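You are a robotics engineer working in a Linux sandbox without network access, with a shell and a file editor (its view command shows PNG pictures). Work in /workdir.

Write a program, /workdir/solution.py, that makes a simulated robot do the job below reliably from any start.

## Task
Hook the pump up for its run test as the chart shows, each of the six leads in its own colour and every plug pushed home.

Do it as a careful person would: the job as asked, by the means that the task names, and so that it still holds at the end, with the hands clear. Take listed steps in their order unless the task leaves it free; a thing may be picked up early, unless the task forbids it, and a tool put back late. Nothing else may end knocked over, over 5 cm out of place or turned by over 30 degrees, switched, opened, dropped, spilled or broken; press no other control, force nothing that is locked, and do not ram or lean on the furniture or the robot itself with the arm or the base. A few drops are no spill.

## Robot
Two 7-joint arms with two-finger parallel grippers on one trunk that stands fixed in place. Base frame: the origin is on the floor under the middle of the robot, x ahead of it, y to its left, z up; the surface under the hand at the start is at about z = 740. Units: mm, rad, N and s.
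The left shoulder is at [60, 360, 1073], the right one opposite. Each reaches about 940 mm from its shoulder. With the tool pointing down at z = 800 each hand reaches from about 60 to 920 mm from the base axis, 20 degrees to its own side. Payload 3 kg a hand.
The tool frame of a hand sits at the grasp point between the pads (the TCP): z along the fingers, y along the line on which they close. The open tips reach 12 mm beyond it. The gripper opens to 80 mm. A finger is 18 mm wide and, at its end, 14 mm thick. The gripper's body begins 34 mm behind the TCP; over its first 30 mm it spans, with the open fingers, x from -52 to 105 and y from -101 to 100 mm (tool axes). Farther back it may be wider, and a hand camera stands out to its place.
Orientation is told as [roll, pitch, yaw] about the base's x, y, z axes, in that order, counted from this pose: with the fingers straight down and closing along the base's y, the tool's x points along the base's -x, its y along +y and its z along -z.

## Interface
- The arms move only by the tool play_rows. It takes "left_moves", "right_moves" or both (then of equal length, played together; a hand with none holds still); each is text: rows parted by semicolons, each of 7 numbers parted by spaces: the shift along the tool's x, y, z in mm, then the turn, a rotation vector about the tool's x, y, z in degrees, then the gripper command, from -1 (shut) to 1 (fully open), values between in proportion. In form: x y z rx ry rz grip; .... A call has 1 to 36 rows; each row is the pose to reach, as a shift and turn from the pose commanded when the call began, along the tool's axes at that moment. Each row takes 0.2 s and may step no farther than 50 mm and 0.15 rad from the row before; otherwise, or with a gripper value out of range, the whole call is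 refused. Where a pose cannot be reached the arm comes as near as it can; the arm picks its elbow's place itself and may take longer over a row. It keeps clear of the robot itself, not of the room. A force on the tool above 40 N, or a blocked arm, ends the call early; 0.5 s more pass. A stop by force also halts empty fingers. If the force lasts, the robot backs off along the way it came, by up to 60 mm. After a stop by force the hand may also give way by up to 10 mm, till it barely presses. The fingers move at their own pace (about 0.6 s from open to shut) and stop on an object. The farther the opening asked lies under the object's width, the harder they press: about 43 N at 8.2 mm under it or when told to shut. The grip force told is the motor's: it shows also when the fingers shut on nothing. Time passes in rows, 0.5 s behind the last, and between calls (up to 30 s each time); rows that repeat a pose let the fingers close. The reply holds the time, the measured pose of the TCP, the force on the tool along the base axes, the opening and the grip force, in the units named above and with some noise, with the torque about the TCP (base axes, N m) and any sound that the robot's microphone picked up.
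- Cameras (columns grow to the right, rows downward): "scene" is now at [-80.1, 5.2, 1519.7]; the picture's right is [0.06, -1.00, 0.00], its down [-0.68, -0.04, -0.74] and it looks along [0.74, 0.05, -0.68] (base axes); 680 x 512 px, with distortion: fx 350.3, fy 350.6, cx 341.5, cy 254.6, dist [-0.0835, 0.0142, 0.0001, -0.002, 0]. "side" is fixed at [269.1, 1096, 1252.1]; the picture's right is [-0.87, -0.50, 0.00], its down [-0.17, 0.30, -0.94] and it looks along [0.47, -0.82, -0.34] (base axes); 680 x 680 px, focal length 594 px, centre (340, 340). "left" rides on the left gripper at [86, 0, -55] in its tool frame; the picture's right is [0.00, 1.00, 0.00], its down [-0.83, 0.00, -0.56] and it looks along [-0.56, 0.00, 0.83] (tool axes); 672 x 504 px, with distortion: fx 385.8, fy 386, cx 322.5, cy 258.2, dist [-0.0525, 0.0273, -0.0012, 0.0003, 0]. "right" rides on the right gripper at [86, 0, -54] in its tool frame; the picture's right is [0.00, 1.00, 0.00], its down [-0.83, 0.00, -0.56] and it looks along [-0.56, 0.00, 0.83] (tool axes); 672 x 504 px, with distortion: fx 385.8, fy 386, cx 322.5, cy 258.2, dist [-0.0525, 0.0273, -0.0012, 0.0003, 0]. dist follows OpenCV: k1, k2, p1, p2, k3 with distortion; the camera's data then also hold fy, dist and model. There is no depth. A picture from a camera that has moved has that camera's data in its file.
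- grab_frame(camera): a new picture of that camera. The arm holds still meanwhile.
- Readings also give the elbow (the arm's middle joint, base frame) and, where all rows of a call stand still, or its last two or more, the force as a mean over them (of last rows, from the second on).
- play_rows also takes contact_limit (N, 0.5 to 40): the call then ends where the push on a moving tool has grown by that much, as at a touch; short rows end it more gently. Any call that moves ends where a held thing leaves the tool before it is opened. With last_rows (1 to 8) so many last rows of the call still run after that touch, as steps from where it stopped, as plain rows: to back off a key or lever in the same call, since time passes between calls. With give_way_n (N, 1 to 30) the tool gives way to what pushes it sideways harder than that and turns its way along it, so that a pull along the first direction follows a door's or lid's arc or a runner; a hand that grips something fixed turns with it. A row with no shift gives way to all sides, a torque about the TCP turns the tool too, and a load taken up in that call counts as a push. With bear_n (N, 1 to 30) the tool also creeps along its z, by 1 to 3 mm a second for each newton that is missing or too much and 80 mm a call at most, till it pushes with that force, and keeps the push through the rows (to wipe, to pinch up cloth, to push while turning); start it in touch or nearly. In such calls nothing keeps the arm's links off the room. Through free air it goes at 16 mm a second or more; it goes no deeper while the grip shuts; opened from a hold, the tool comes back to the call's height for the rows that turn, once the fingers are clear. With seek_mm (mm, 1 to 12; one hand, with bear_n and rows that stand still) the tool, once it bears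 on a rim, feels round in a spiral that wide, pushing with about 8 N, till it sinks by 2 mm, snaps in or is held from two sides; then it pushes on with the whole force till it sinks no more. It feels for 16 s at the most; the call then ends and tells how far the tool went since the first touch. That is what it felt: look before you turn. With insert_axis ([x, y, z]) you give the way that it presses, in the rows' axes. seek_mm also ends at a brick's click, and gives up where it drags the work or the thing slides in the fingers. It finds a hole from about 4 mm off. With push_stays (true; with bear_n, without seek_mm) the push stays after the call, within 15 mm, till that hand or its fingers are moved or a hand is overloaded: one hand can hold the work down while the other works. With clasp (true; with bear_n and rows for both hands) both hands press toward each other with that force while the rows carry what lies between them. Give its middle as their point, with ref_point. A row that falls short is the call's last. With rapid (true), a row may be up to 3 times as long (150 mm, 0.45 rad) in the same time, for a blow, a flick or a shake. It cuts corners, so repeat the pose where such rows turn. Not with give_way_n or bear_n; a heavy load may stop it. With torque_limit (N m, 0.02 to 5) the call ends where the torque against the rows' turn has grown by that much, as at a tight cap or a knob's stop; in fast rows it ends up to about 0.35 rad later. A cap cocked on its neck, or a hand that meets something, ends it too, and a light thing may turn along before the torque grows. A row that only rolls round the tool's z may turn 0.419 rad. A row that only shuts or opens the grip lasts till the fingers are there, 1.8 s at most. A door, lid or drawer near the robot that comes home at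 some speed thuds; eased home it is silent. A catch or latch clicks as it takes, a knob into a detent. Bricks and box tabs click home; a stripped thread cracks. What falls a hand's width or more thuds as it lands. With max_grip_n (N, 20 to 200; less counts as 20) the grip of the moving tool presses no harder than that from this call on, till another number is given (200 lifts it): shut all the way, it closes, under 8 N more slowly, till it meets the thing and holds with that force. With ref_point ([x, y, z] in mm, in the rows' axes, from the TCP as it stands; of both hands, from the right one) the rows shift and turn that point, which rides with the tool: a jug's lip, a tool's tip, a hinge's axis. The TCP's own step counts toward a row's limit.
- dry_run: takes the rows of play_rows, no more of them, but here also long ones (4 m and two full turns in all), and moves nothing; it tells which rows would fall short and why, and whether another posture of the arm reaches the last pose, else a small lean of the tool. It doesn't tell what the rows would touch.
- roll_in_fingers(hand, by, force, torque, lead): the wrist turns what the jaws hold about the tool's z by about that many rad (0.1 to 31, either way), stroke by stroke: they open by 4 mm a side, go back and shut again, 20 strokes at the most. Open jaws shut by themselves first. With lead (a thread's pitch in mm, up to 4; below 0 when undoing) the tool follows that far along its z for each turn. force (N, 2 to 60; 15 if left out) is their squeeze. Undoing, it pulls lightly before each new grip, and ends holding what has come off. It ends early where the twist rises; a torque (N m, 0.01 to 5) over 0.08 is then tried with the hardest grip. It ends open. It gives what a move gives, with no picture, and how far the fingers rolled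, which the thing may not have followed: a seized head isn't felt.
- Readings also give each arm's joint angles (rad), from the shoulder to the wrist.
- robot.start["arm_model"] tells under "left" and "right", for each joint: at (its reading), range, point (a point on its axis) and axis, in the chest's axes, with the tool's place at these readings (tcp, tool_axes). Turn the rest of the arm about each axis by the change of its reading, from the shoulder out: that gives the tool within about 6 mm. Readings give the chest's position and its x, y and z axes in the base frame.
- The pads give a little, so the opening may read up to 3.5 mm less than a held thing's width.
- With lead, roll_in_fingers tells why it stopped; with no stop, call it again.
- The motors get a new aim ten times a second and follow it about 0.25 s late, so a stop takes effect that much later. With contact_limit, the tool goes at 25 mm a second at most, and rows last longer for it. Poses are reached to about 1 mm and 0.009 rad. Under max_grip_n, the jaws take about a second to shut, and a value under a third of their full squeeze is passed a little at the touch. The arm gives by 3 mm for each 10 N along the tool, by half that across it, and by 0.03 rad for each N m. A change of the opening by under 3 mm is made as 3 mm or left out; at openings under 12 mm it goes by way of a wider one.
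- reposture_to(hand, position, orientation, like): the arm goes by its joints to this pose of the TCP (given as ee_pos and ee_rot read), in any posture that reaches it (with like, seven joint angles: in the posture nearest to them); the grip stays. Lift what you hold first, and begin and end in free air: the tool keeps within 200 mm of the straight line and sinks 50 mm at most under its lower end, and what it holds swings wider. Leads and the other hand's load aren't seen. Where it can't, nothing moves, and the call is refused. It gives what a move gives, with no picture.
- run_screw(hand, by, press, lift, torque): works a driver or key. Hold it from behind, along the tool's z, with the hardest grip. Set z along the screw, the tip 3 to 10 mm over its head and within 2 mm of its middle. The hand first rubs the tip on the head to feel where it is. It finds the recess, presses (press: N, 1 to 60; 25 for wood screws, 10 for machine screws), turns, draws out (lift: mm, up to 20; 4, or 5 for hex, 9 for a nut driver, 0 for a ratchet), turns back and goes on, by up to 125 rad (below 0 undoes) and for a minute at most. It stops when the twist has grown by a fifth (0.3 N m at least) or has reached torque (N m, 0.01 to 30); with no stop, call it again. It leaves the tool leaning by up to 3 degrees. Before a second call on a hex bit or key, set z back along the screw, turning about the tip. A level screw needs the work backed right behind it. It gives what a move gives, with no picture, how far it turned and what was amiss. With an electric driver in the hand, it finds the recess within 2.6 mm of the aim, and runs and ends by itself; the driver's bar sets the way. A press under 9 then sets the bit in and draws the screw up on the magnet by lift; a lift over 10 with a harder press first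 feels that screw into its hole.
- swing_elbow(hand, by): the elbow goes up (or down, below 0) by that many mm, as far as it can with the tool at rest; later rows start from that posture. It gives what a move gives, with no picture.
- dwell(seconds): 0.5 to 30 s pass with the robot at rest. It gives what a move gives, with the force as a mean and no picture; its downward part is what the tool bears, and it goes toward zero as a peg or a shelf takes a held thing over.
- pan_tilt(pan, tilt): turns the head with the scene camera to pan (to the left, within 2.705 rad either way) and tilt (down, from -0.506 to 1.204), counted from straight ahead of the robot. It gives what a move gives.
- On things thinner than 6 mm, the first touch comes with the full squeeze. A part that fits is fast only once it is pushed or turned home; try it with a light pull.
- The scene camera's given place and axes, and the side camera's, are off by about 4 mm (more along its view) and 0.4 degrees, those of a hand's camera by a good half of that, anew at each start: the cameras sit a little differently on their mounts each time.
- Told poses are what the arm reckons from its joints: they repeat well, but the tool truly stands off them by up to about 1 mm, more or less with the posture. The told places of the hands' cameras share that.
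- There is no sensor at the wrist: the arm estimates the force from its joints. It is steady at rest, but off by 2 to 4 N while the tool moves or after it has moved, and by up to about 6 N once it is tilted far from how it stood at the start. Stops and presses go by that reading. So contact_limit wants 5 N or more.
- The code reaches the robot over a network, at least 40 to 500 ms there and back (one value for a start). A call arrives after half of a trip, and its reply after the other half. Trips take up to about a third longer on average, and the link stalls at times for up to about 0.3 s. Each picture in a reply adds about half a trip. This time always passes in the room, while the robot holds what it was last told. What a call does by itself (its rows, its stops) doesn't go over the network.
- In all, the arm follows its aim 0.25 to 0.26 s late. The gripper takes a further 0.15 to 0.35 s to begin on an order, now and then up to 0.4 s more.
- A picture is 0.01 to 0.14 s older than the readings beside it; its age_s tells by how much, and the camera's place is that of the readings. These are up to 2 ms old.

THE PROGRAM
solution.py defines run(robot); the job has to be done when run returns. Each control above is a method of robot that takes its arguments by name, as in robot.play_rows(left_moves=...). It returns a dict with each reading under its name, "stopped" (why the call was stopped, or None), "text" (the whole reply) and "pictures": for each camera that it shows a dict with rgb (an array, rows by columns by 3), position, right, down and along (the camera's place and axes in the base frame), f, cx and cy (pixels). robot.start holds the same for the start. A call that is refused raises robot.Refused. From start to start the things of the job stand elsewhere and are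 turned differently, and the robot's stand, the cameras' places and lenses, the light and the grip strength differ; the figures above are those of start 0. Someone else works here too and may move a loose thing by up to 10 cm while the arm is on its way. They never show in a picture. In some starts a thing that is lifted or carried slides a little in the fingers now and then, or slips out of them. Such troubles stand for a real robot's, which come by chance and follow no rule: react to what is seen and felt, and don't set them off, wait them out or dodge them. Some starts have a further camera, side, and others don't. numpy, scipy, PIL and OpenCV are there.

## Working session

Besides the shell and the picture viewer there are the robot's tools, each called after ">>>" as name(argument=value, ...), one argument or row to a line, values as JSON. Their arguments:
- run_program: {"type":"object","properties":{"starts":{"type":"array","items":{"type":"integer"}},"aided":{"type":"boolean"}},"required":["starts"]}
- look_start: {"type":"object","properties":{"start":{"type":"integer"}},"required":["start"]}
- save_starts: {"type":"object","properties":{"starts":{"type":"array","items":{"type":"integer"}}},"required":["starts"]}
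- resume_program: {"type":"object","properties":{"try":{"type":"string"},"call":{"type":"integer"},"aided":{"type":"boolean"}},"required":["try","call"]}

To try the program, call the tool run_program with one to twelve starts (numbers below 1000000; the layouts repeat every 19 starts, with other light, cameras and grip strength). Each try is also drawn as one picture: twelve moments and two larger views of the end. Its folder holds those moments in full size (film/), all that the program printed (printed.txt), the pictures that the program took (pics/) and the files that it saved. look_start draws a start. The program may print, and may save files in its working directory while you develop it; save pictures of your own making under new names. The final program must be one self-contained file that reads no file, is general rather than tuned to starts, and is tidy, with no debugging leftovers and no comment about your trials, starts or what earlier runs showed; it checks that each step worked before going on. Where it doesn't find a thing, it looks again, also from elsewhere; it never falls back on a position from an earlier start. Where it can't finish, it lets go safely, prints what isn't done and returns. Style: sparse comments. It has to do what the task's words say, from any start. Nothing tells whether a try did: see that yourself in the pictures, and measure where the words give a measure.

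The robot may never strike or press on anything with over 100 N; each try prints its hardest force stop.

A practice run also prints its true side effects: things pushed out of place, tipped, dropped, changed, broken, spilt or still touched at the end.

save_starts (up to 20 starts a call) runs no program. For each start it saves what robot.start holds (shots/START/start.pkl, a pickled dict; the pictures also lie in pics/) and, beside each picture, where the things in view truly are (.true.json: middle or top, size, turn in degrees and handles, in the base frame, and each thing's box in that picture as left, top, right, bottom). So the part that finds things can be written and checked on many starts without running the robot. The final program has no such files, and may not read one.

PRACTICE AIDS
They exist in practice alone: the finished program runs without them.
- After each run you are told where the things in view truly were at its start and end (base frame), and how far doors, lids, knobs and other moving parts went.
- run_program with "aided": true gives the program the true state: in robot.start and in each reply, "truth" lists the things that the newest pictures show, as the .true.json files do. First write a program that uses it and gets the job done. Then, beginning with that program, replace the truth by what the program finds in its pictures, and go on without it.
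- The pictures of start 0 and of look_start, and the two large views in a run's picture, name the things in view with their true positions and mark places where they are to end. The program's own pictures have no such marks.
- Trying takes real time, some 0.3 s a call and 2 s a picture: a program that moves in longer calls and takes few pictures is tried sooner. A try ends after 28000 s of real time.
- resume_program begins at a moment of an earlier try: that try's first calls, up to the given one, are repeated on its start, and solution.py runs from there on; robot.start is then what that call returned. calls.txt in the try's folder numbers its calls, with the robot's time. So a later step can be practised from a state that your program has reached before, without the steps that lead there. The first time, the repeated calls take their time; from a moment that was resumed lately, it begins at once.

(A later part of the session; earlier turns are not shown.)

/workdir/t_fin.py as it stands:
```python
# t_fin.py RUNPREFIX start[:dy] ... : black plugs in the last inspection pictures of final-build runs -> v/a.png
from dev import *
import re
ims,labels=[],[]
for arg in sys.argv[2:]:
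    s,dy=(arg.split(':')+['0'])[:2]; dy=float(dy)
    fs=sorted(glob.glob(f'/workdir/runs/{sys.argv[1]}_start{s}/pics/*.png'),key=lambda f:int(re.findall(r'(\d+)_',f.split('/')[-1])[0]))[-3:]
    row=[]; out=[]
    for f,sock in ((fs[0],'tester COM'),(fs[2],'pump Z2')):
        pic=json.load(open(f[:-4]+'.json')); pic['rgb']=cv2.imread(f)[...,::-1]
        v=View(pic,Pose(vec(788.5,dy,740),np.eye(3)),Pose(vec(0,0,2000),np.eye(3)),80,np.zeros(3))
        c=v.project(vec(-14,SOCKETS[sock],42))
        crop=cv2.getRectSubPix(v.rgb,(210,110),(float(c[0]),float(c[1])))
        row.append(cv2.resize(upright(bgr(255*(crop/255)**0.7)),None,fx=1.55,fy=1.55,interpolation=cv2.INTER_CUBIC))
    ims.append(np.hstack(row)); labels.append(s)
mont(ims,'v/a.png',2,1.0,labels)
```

View /workdir/v/a.png

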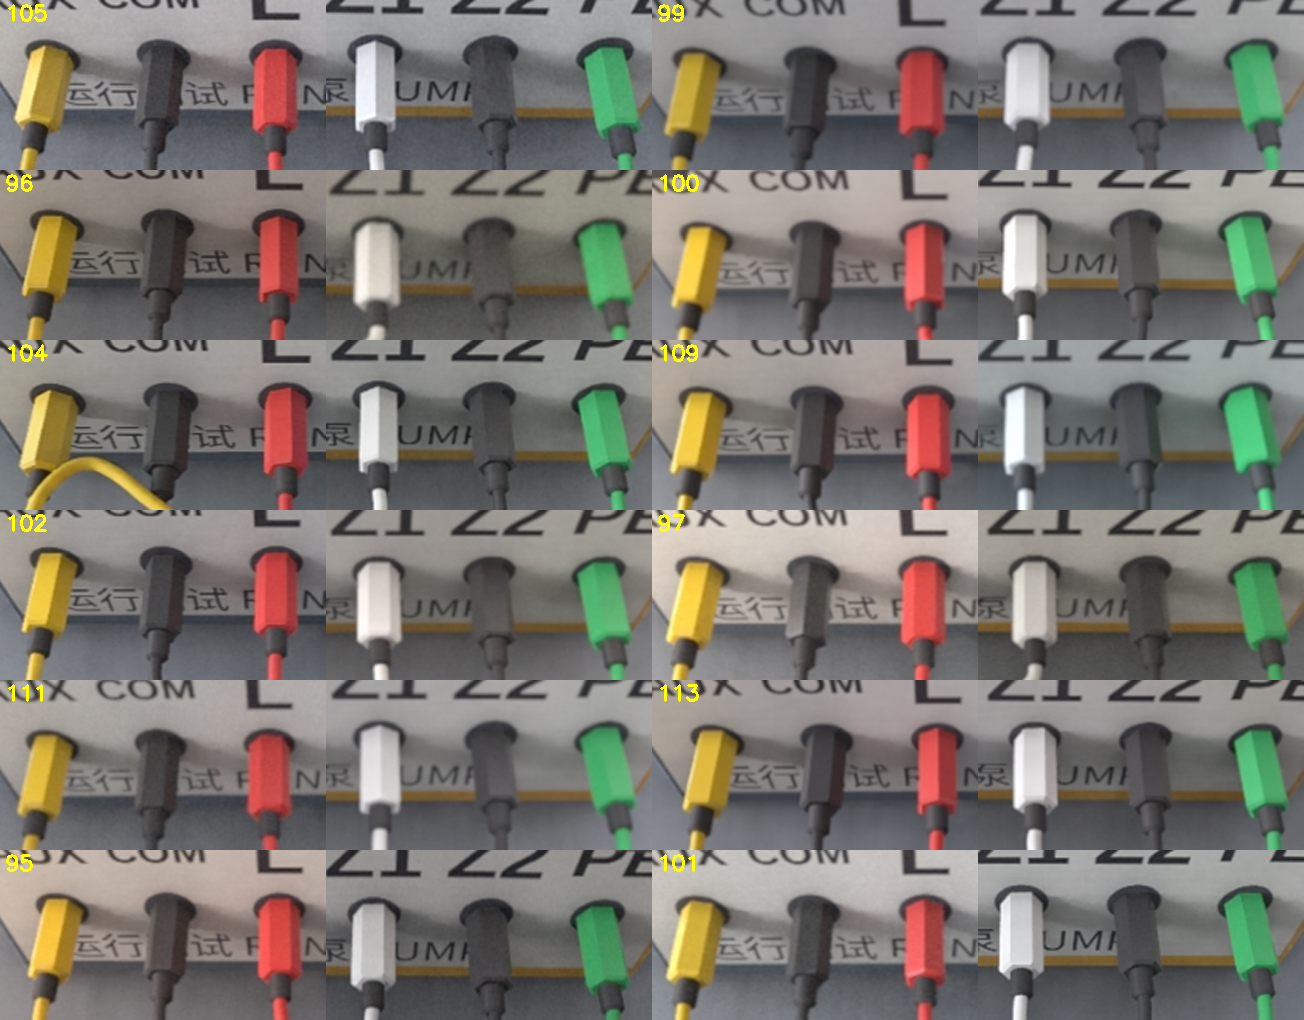

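>>> run_program(
  starts=[98,103,106,107,108,110,112],
)

```text
start 98: the program ran to its end; ended at 801 s after 563 calls; force stops 0; side effects: none; picture: runs/033_start98/film.png
truly, at the start (base frame, mm): red test lead middle [746.0, -151.0, 743.0]; red test plug middle [763.0, 128.0, 746.0], turned -6.0 degrees; red test plug middle [733.0, -430.0, 746.0], turned 177.0 degrees; blue test lead middle [753.0, 128.0, 743.0]; blue test plug middle [723.0, 405.0, 746.0], turned 5.0 degrees; blue test plug middle [768.0, -148.0, 746.0], turned 168.0 degrees; green test lead middle [584.0, 42.0, 743.0]; green test plug middle [570.0, 321.0, 746.0], turned 5.0 degrees; green test plug middle [593.0, -237.0, 746.0], turned 179.0 degrees; yellow test lead middle [572.0, -57.0, 743.0]; yellow test plug middle [556.0, 222.0, 746.0], turned 8.0 degrees; yellow test plug middle [578.0, -336.0, 746.0], turned -179.0 degrees; white test lead middle [662.0, 43.0, 744.0]; white test plug middle [666.0, 323.0, 746.0], turned 0.0 degrees; white test plug middle [616.0, -229.0, 746.0], turned 158.0 degrees; black test lead middle [661.0, -106.0, 743.0]
truly, at the end (base frame, mm): red test lead middle [668.0, 34.0, 763.0]; red test plug middle [774.0, 190.0, 782.0], turned 90.0 degrees; red test plug middle [774.0, -114.0, 782.0], turned -90.0 degrees; blue test lead middle [654.0, 22.0, 757.0]; blue test plug middle [774.0, 152.0, 782.0], turned -90.0 degrees; blue test plug middle [774.0, -152.0, 782.0], turned -90.0 degrees; green test lead middle [667.0, -71.0, 760.0]; green test plug middle [774.0, 114.0, 782.0], turned -90.0 degrees; green test plug middle [774.0, -265.0, 782.0], turned -90.0 degrees; yellow test lead middle [645.0, 125.0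, 757.0]; yellow test plug middle [774.0, 266.0, 782.0], turned -90.0 degrees; yellow test plug middle [774.0, 19.0, 782.0], turned -90.0 degrees; white test lead middle [705.0, -42.0, 752.0]; white test plug middle [774.0, -19.0, 782.0], turned -90.0 degrees; white test plug middle [774.0, -190.0, 782.0], turned -90.0 degrees; black test lead middle [713.0, -2.0, 757.0]
All six leads are plugged home.

start 103: the program ran to its end; ended at 886 s after 626 calls; force stops 0; side effects: none; picture: runs/033_start103/film.png
truly, at the start (base frame, mm): red test lead middle [692.0, -83.0, 743.0]; red test plug middle [692.0, 197.0, 746.0], turned 0.0 degrees; red test plug middle [693.0, -362.0, 746.0], turned -180.0 degrees; blue test lead middle [725.0, 186.0, 744.0]; blue test plug middle [759.0, 462.0, 746.0], turned -4.0 degrees; blue test plug middle [701.0, -85.0, 747.0], turned -171.0 degrees; green test lead middle [647.0, 200.0, 743.0]; green test plug middle [678.0, 478.0, 746.0], turned -6.0 degrees; green test plug middle [616.0, -77.0, 746.0], turned 174.0 degrees; yellow test lead middle [586.0, 5.0, 743.0]; yellow test plug middle [590.0, 285.0, 746.0], turned -1.0 degrees; yellow test plug middle [582.0, -274.0, 746.0], turned 179.0 degrees; white test lead middle [731.0, 43.0, 744.0]; white test plug middle [733.0, 319.0, 746.0], turned -6.0 degrees; white test plug middle [712.0, -233.0, 746.0], turned -180.0 degrees; black test lead middle [645.0, -37.0, 743.0]
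truly, at the end (base frame, mm): red test lead middle [674.0, 99.0, 756.0]; red test plug middle [774.0, 240.0, 782.0], turned 90.0 degrees; red test plug middle [774.0, -64.0, 782.0], turned -90.0 degrees; blue test lead middle [683.0, 83.0, 757.0]; blue test plug middle [774.0, 202.0, 782.0], turned -90.0 degrees; blue test plug middle [774.0, -102.0, 782.0], turned -90.0 degrees; green test lead middle [688.0, 5.0, 762.0]; green test plug middle [774.0, 164.0, 782.0], turned -90.0 degrees; green test plug middle [774.0, -215.0, 782.0], turned -90.0 degrees; yellow test lead middle [667.0, 140.0, 762.0]; yellow test plug middle [774.0, 316.0, 782.0], turned -89.0 degrees; yellow test plug middle [774.0, 69.0, 782.0], turned -90.0 degrees; white test lead middle [645.0, -15.0, 757.0]; white test plug middle [774.0, 31.0, 782.0], turned -90.0 degrees; white test plug middle [775.0, -140.0, 782.0], turned -90.0 degrees; black test lead middle [703.0, 49.0, 763.0]
Trying anew: the plug sat badly in the fingers
All six leads are plugged home.

start 106: the program ran to its end; ended at 860 s after 608 calls; force stops 0; side effects: none; picture: runs/033_start106/film.png
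truly, at the start (base frame, mm): red test lead middle [736.0, -69.0, 743.0]; red test plug middle [730.0, 211.0, 746.0], turned 1.0 degrees; red test plug middle [743.0, -348.0, 746.0], turned -179.0 degrees; blue test lead middle [748.0, 137.0, 743.0]; blue test plug middle [741.0, 416.0, 746.0], turned 1.0 degrees; blue test plug middle [755.0, -143.0, 746.0], turned -179.0 degrees; green test lead middle [608.0, 84.0, 743.0]; green test plug middle [602.0, 363.0, 746.0], turned 1.0 degrees; green test plug middle [614.0, -196.0, 746.0], turned -179.0 degrees; yellow test lead middle [579.0, -4.0, 743.0]; yellow test plug middle [580.0, 275.0, 746.0], turned 0.0 degrees; yellow test plug middle [578.0, -284.0, 746.0], turned 180.0 degrees; white test lead middle [681.0, 47.0, 743.0]; white test plug middle [699.0, 326.0, 746.0], turned -4.0 degrees; white test plug middle [663.0, -231.0, 746.0], turned 176.0 degrees; black test lead middle [725.0, -184.0, 744.0]
truly, at the end (base frame, mm): red test lead middle [696.0, 11.0, 759.0]; red test plug middle [774.0, 190.0, 782.0], turned 90.0 degrees; red test plug middle [774.0, -114.0, 782.0], turned -90.0 degrees; blue test lead middle [673.0, 17.0, 759.0]; blue test plug middle [774.0, 152.0, 782.0], turned -90.0 degrees; blue test plug middle [774.0, -152.0, 782.0], turned -90.0 degrees; green test lead middle [673.0, -68.0, 756.0]; green test plug middle [774.0, 114.0, 782.0], turned -90.0 degrees; green test plug middle [774.0, -266.0, 782.0], turned -90.0 degrees; yellow test lead middle [657.0, 112.0, 757.0]; yellow test plug middle [774.0, 266.0, 782.0], turned -90.0 degrees; yellow test plug middle [774.0, 19.0, 782.0], turned -90.0 degrees; white test lead middle [652.0, -93.0, 757.0]; white test plug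 middle [774.0, -19.0, 782.0], turned -90.0 degrees; white test plug middle [774.0, -190.0, 782.0], turned -90.0 degrees; black test lead middle [703.0, -3.0, 768.0]
Trying anew: stopped in row 7 (right hand): the held thing left the tool; the commanded pose is now the measured one
All six leads are plugged home.

start 107: the program ran to its end; ended at 981 s after 771 calls; force stops 1, the hardest at 49 N; side effects: none; picture: runs/033_start107/film.png
truly, at the start (base frame, mm): red test lead middle [715.0, -24.0, 743.0]; red test plug middle [689.0, 254.0, 746.0], turned 5.0 degrees; red test plug middle [741.0, -302.0, 746.0], turned -175.0 degrees; blue test lead middle [743.0, 90.0, 744.0]; blue test plug middle [723.0, 368.0, 746.0], turned 6.0 degrees; blue test plug middle [763.0, -188.0, 746.0], turned -176.0 degrees; green test lead middle [723.0, 229.0, 743.0]; green test plug middle [673.0, 503.0, 746.0], turned 10.0 degrees; green test plug middle [776.0, -45.0, 746.0], turned -172.0 degrees; yellow test lead middle [581.0, 47.0, 743.0]; yellow test plug middle [576.0, 326.0, 746.0], turned 1.0 degrees; yellow test plug middle [586.0, -233.0, 746.0], turned -179.0 degrees; white test lead middle [744.0, 217.0, 744.0]; white test plug middle [753.0, 496.0, 746.0], turned -3.0 degrees; white test plug middle [733.0, -61.0, 746.0], turned 178.0 degrees; black test lead middle [641.0, -50.0, 743.0]
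truly, at the end (base frame, mm): red test lead middle [676.0, 42.0, 759.0]; red test plug middle [773.0, 240.0, 782.0], turned -90.0 degrees; red test plug middle [774.0, -64.0, 782.0], turned -90.0 degrees; blue test lead middle [675.0, 2.0, 758.0]; blue test plug middle [774.0, 202.0, 782.0], turned -90.0 degrees; blue test plug middle [773.0, -102.0, 782.0], turned -90.0 degrees; green test lead middle [696.0, -14.0, 761.0]; green test plug middle [774.0, 164.0, 782.0], turned -90.0 degrees; green test plug middle [775.0, -216.0, 782.0], turned 90.0 degrees; yellow test lead middle [683.0, 127.0, 764.0]; yellow test plug middle [774.0, 316.0, 782.0], turned -89.0 degrees; yellow test plug middle [774.0, 69.0, 782.0], turned -90.0 degrees; white test lead middle [692.0, -55.0, 763.0]; white test plug middle [774.0, 31.0, 782.0], turned -126.0 degrees; white test plug middle [774.0, -140.0, 782.0], turned -90.0 degrees; black test lead middle [712.0, 46.0, 760.0]
Trying anew: stopped in row 7 (right hand): the force on the tool passed its limit at 49 N (the readings are from after the stop); the commanded pose is now the measured one
Trying anew: the plug isn't where it was seen
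All six leads are plugged home.

start 108: the program ran to its end; ended at 889 s after 770 calls; force stops 0; side effects: none; picture: runs/033_start108/film.png
truly, at the start (base frame, mm): red test lead middle [688.0, -127.0, 744.0]; red test plug middle [741.0, 146.0, 746.0], turned -4.0 degrees; red test plug middle [630.0, -400.0, 746.0], turned 169.0 degrees; blue test lead middle [714.0, -23.0, 743.0]; blue test plug middle [688.0, 254.0, 746.0], turned 2.0 degrees; blue test plug middle [744.0, -301.0, 746.0], turned -174.0 degrees; green test lead middle [607.0, 80.0, 743.0]; green test plug middle [606.0, 359.0, 746.0], turned 0.0 degrees; green test plug middle [611.0, -200.0, 746.0], turned -178.0 degrees; yellow test lead middle [592.0, 6.0, 743.0]; yellow test plug middle [580.0, 285.0, 746.0], turned 3.0 degrees; yellow test plug middle [605.0, -273.0, 746.0], turned -174.0 degrees; white test lead middle [758.0, 180.0, 743.0]; white test plug middle [773.0, 459.0, 746.0], turned -3.0 degrees; white test plug middle [741.0, -99.0, 746.0], turned 177.0 degrees; black test lead middle [700.0, 36.0, 743.0]
truly, at the end (base frame, mm): red test lead middle [680.0, 55.0, 762.0]; red test plug middle [774.0, 190.0, 782.0], turned 90.0 degrees; red test plug middle [774.0, -114.0, 782.0], turned 89.0 degrees; blue test lead middle [686.0, -22.0, 763.0]; blue test plug middle [774.0, 152.0, 782.0], turned -90.0 degrees; blue test plug middle [774.0, -152.0, 782.0], turned -89.0 degrees; green test lead middle [696.0, -94.0, 765.0]; green test plug middle [774.0, 114.0, 782.0], turned -90.0 degrees; green test plug middle [774.0, -266.0, 782.0], turned -90.0 degrees; yellow test lead middle [687.0, 79.0, 766.0]; yellow test plug middle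 [774.0, 266.0, 782.0], turned -89.0 degrees; yellow test plug middle [774.0, 19.0, 782.0], turned -90.0 degrees; white test lead middle [696.0, -23.0, 760.0]; white test plug middle [774.0, -18.0, 782.0], turned -91.0 degrees; white test plug middle [774.0, -190.0, 782.0], turned -90.0 degrees; black test lead middle [701.0, 4.0, 760.0]
All six leads are plugged home.

start 110: the program ran to its end; ended at 798 s after 599 calls; force stops 0; side effects: none; picture: runs/033_start110/film.png
truly, at the start (base frame, mm): red test lead middle [749.0, -33.0, 743.0]; red test plug middle [736.0, 246.0, 746.0], turned 3.0 degrees; red test plug middle [761.0, -312.0, 746.0], turned -177.0 degrees; blue test lead middle [717.0, 56.0, 743.0]; blue test plug middle [709.0, 335.0, 746.0], turned 2.0 degrees; blue test plug middle [727.0, -224.0, 746.0], turned -178.0 degrees; green test lead middle [613.0, 21.0, 744.0]; green test plug middle [613.0, 299.0, 746.0], turned 4.0 degrees; green test plug middle [619.0, -257.0, 746.0], turned -173.0 degrees; yellow test lead middle [631.0, -96.0, 743.0]; yellow test plug middle [577.0, 171.0, 746.0], turned -5.0 degrees; yellow test plug middle [696.0, -366.0, 746.0], turned -165.0 degrees; white test lead middle [666.0, 65.0, 743.0]; white test plug middle [660.0, 345.0, 746.0], turned 1.0 degrees; white test plug middle [672.0, -214.0, 746.0], turned -177.0 degrees; black test lead middle [618.0, -59.0, 746.0]
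truly, at the end (base frame, mm): red test lead middle [674.0, 3.0, 760.0]; red test plug middle [774.0, 190.0, 782.0], turned -90.0 degrees; red test plug middle [774.0, -114.0, 782.0], turned -89.0 degrees; blue test lead middle [657.0, 25.0, 754.0]; blue test plug middle [774.0, 152.0, 782.0], turned -90.0 degrees; blue test plug middle [774.0, -152.0, 782.0], turned -90.0 degrees; green test lead middle [668.0, -66.0, 759.0]; green test plug middle [774.0, 114.0, 782.0], turned -90.0 degrees; green test plug middle [774.0, -266.0, 782.0], turned -90.0 degrees; yellow test lead middle [679.0, 91.0, 771.0]; yellow test plug middle [774.0, 266.0, 782.0], turned 89.0 degrees; yellow test plug middle [773.0, 19.0, 782.0], turned -90.0 degrees; white test lead middle [689.0, -41.0, 754.0]; white test plug middle [774.0, -19.0, 782.0], turned -90.0 degrees; white test plug middle [774.0, -190.0, 782.0], turned -90.0 degrees; black test lead middle [698.0, 0.0, 767.0]
All six leads are plugged home.

start 112: the program ran to its end; ended at 884 s after 606 calls; force stops 0; side effects: none; picture: runs/033_start112/film.png
truly, at the start (base frame, mm): red test lead middle [760.0, -120.0, 743.0]; red test plug middle [744.0, 159.0, 746.0], turned 4.0 degrees; red test plug middle [778.0, -399.0, 746.0], turned -177.0 degrees; blue test lead middle [717.0, 20.0, 743.0]; blue test plug middle [721.0, 300.0, 746.0], turned -1.0 degrees; blue test plug middle [715.0, -259.0, 746.0], turned 179.0 degrees; green test lead middle [610.0, 119.0, 743.0]; green test plug middle [617.0, 398.0, 746.0], turned -1.0 degrees; green test plug middle [604.0, -161.0, 746.0], turned 179.0 degrees; yellow test lead middle [574.0, -25.0, 743.0]; yellow test plug middle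 [571.0, 254.0, 746.0], turned 1.0 degrees; yellow test plug middle [577.0, -304.0, 746.0], turned -179.0 degrees; white test lead middle [767.0, 78.0, 743.0]; white test plug middle [758.0, 357.0, 746.0], turned 2.0 degrees; white test plug middle [776.0, -201.0, 746.0], turned -179.0 degrees; black test lead middle [654.0, 40.0, 743.0]
truly, at the end (base frame, mm): red test lead middle [647.0, 94.0, 758.0]; red test plug middle [774.0, 240.0, 782.0], turned -90.0 degrees; red test plug middle [775.0, -64.0, 782.0], turned -90.0 degrees; blue test lead middle [655.0, 33.0, 755.0]; blue test plug middle [774.0, 202.0, 782.0], turned -90.0 degrees; blue test plug middle [774.0, -102.0, 782.0], turned -90.0 degrees; green test lead middle [670.0, -22.0, 758.0]; green test plug middle [774.0, 164.0, 782.0], turned -90.0 degrees; green test plug middle [774.0, -216.0, 782.0], turned -90.0 degrees; yellow test lead middle [646.0, 166.0, 759.0]; yellow test plug middle [773.0, 316.0, 782.0], turned -90.0 degrees; yellow test plug middle [774.0, 69.0, 782.0], turned -90.0 degrees; white test lead middle [641.0, -16.0, 757.0]; white test plug middle [774.0, 31.0, 782.0], turned -90.0 degrees; white test plug middle [774.0, -140.0, 782.0], turned -90.0 degrees; black test lead middle [713.0, 47.0, 757.0]
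All six leads are plugged home.
```

```bash
cd /workdir; python3 t_fin.py 033 98 103:50 106 107:50 108 110 112:50; cmp solution.py runs/033_start112/solution.py && echo "solution.py is the file that ran"; cp solution.py src_v8/solution_final.txt; cat runs/03[23]_start*/printed.txt | cut -c1-70 | sed -E 's/row [0-9]+ \((left|right) hand\)/row/' | sort | uniq -c
```

```text
solution.py is the file that ran
     19 All six leads are plugged home.
      1 Trying anew: a cord went taut
      1 Trying anew: stopped in row: the force on the tool chang
      1 Trying anew: stopped in row: the force on the tool pass
      2 Trying anew: stopped in row: the held thing left the to
      1 Trying anew: stopped in row: the held thing left the too
      1 Trying anew: the cord didn't follow
      8 Trying anew: the fingers didn't close on the plug
      1 Trying anew: the plug didn't go back in
      2 Trying anew: the plug isn't where it was seen
     10 Trying anew: the plug sat badly in the fingers
```

View /workdir/v/a.png

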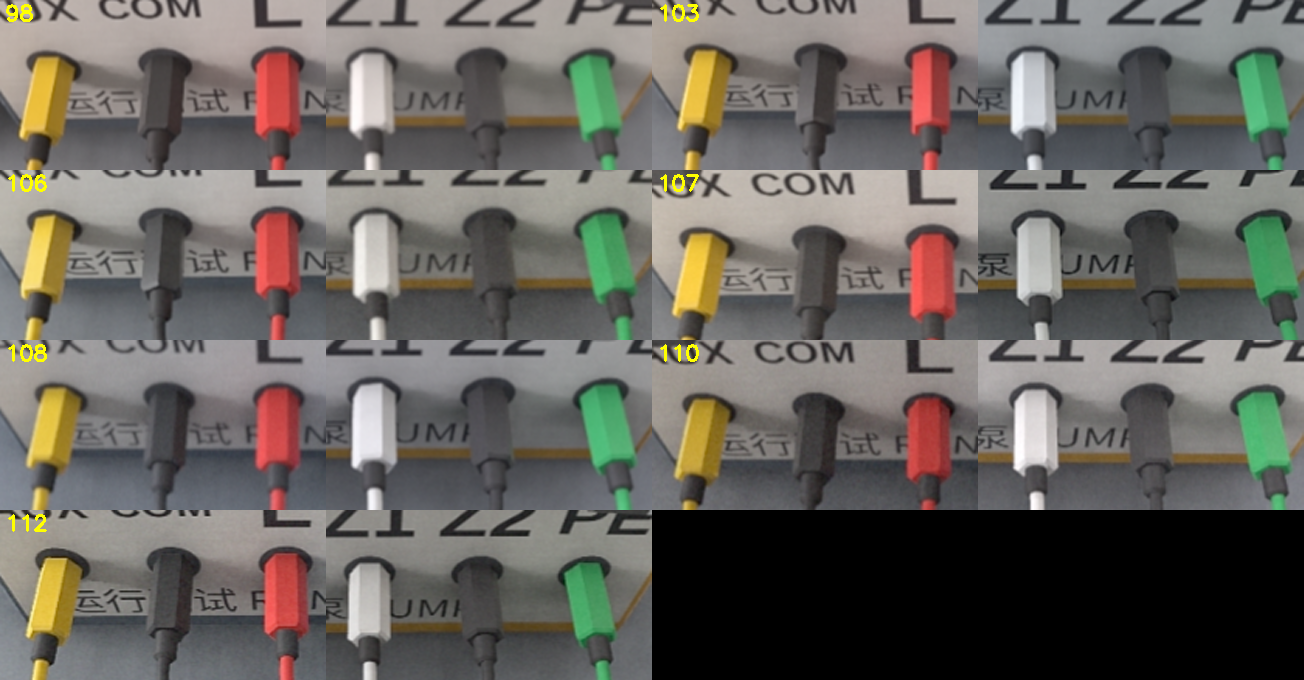

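View /workdir/runs/033_start107/film.png

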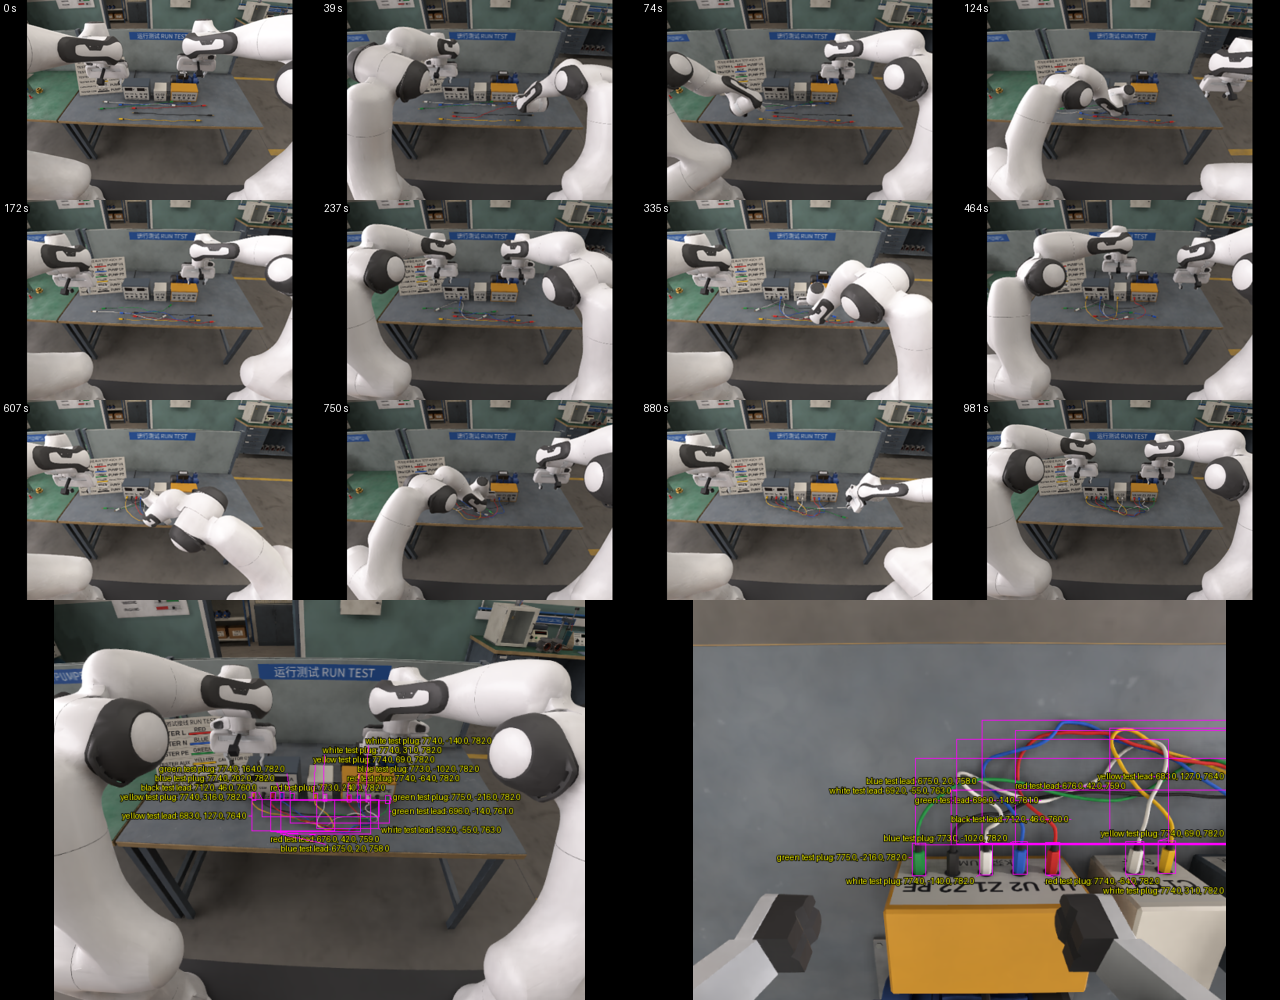

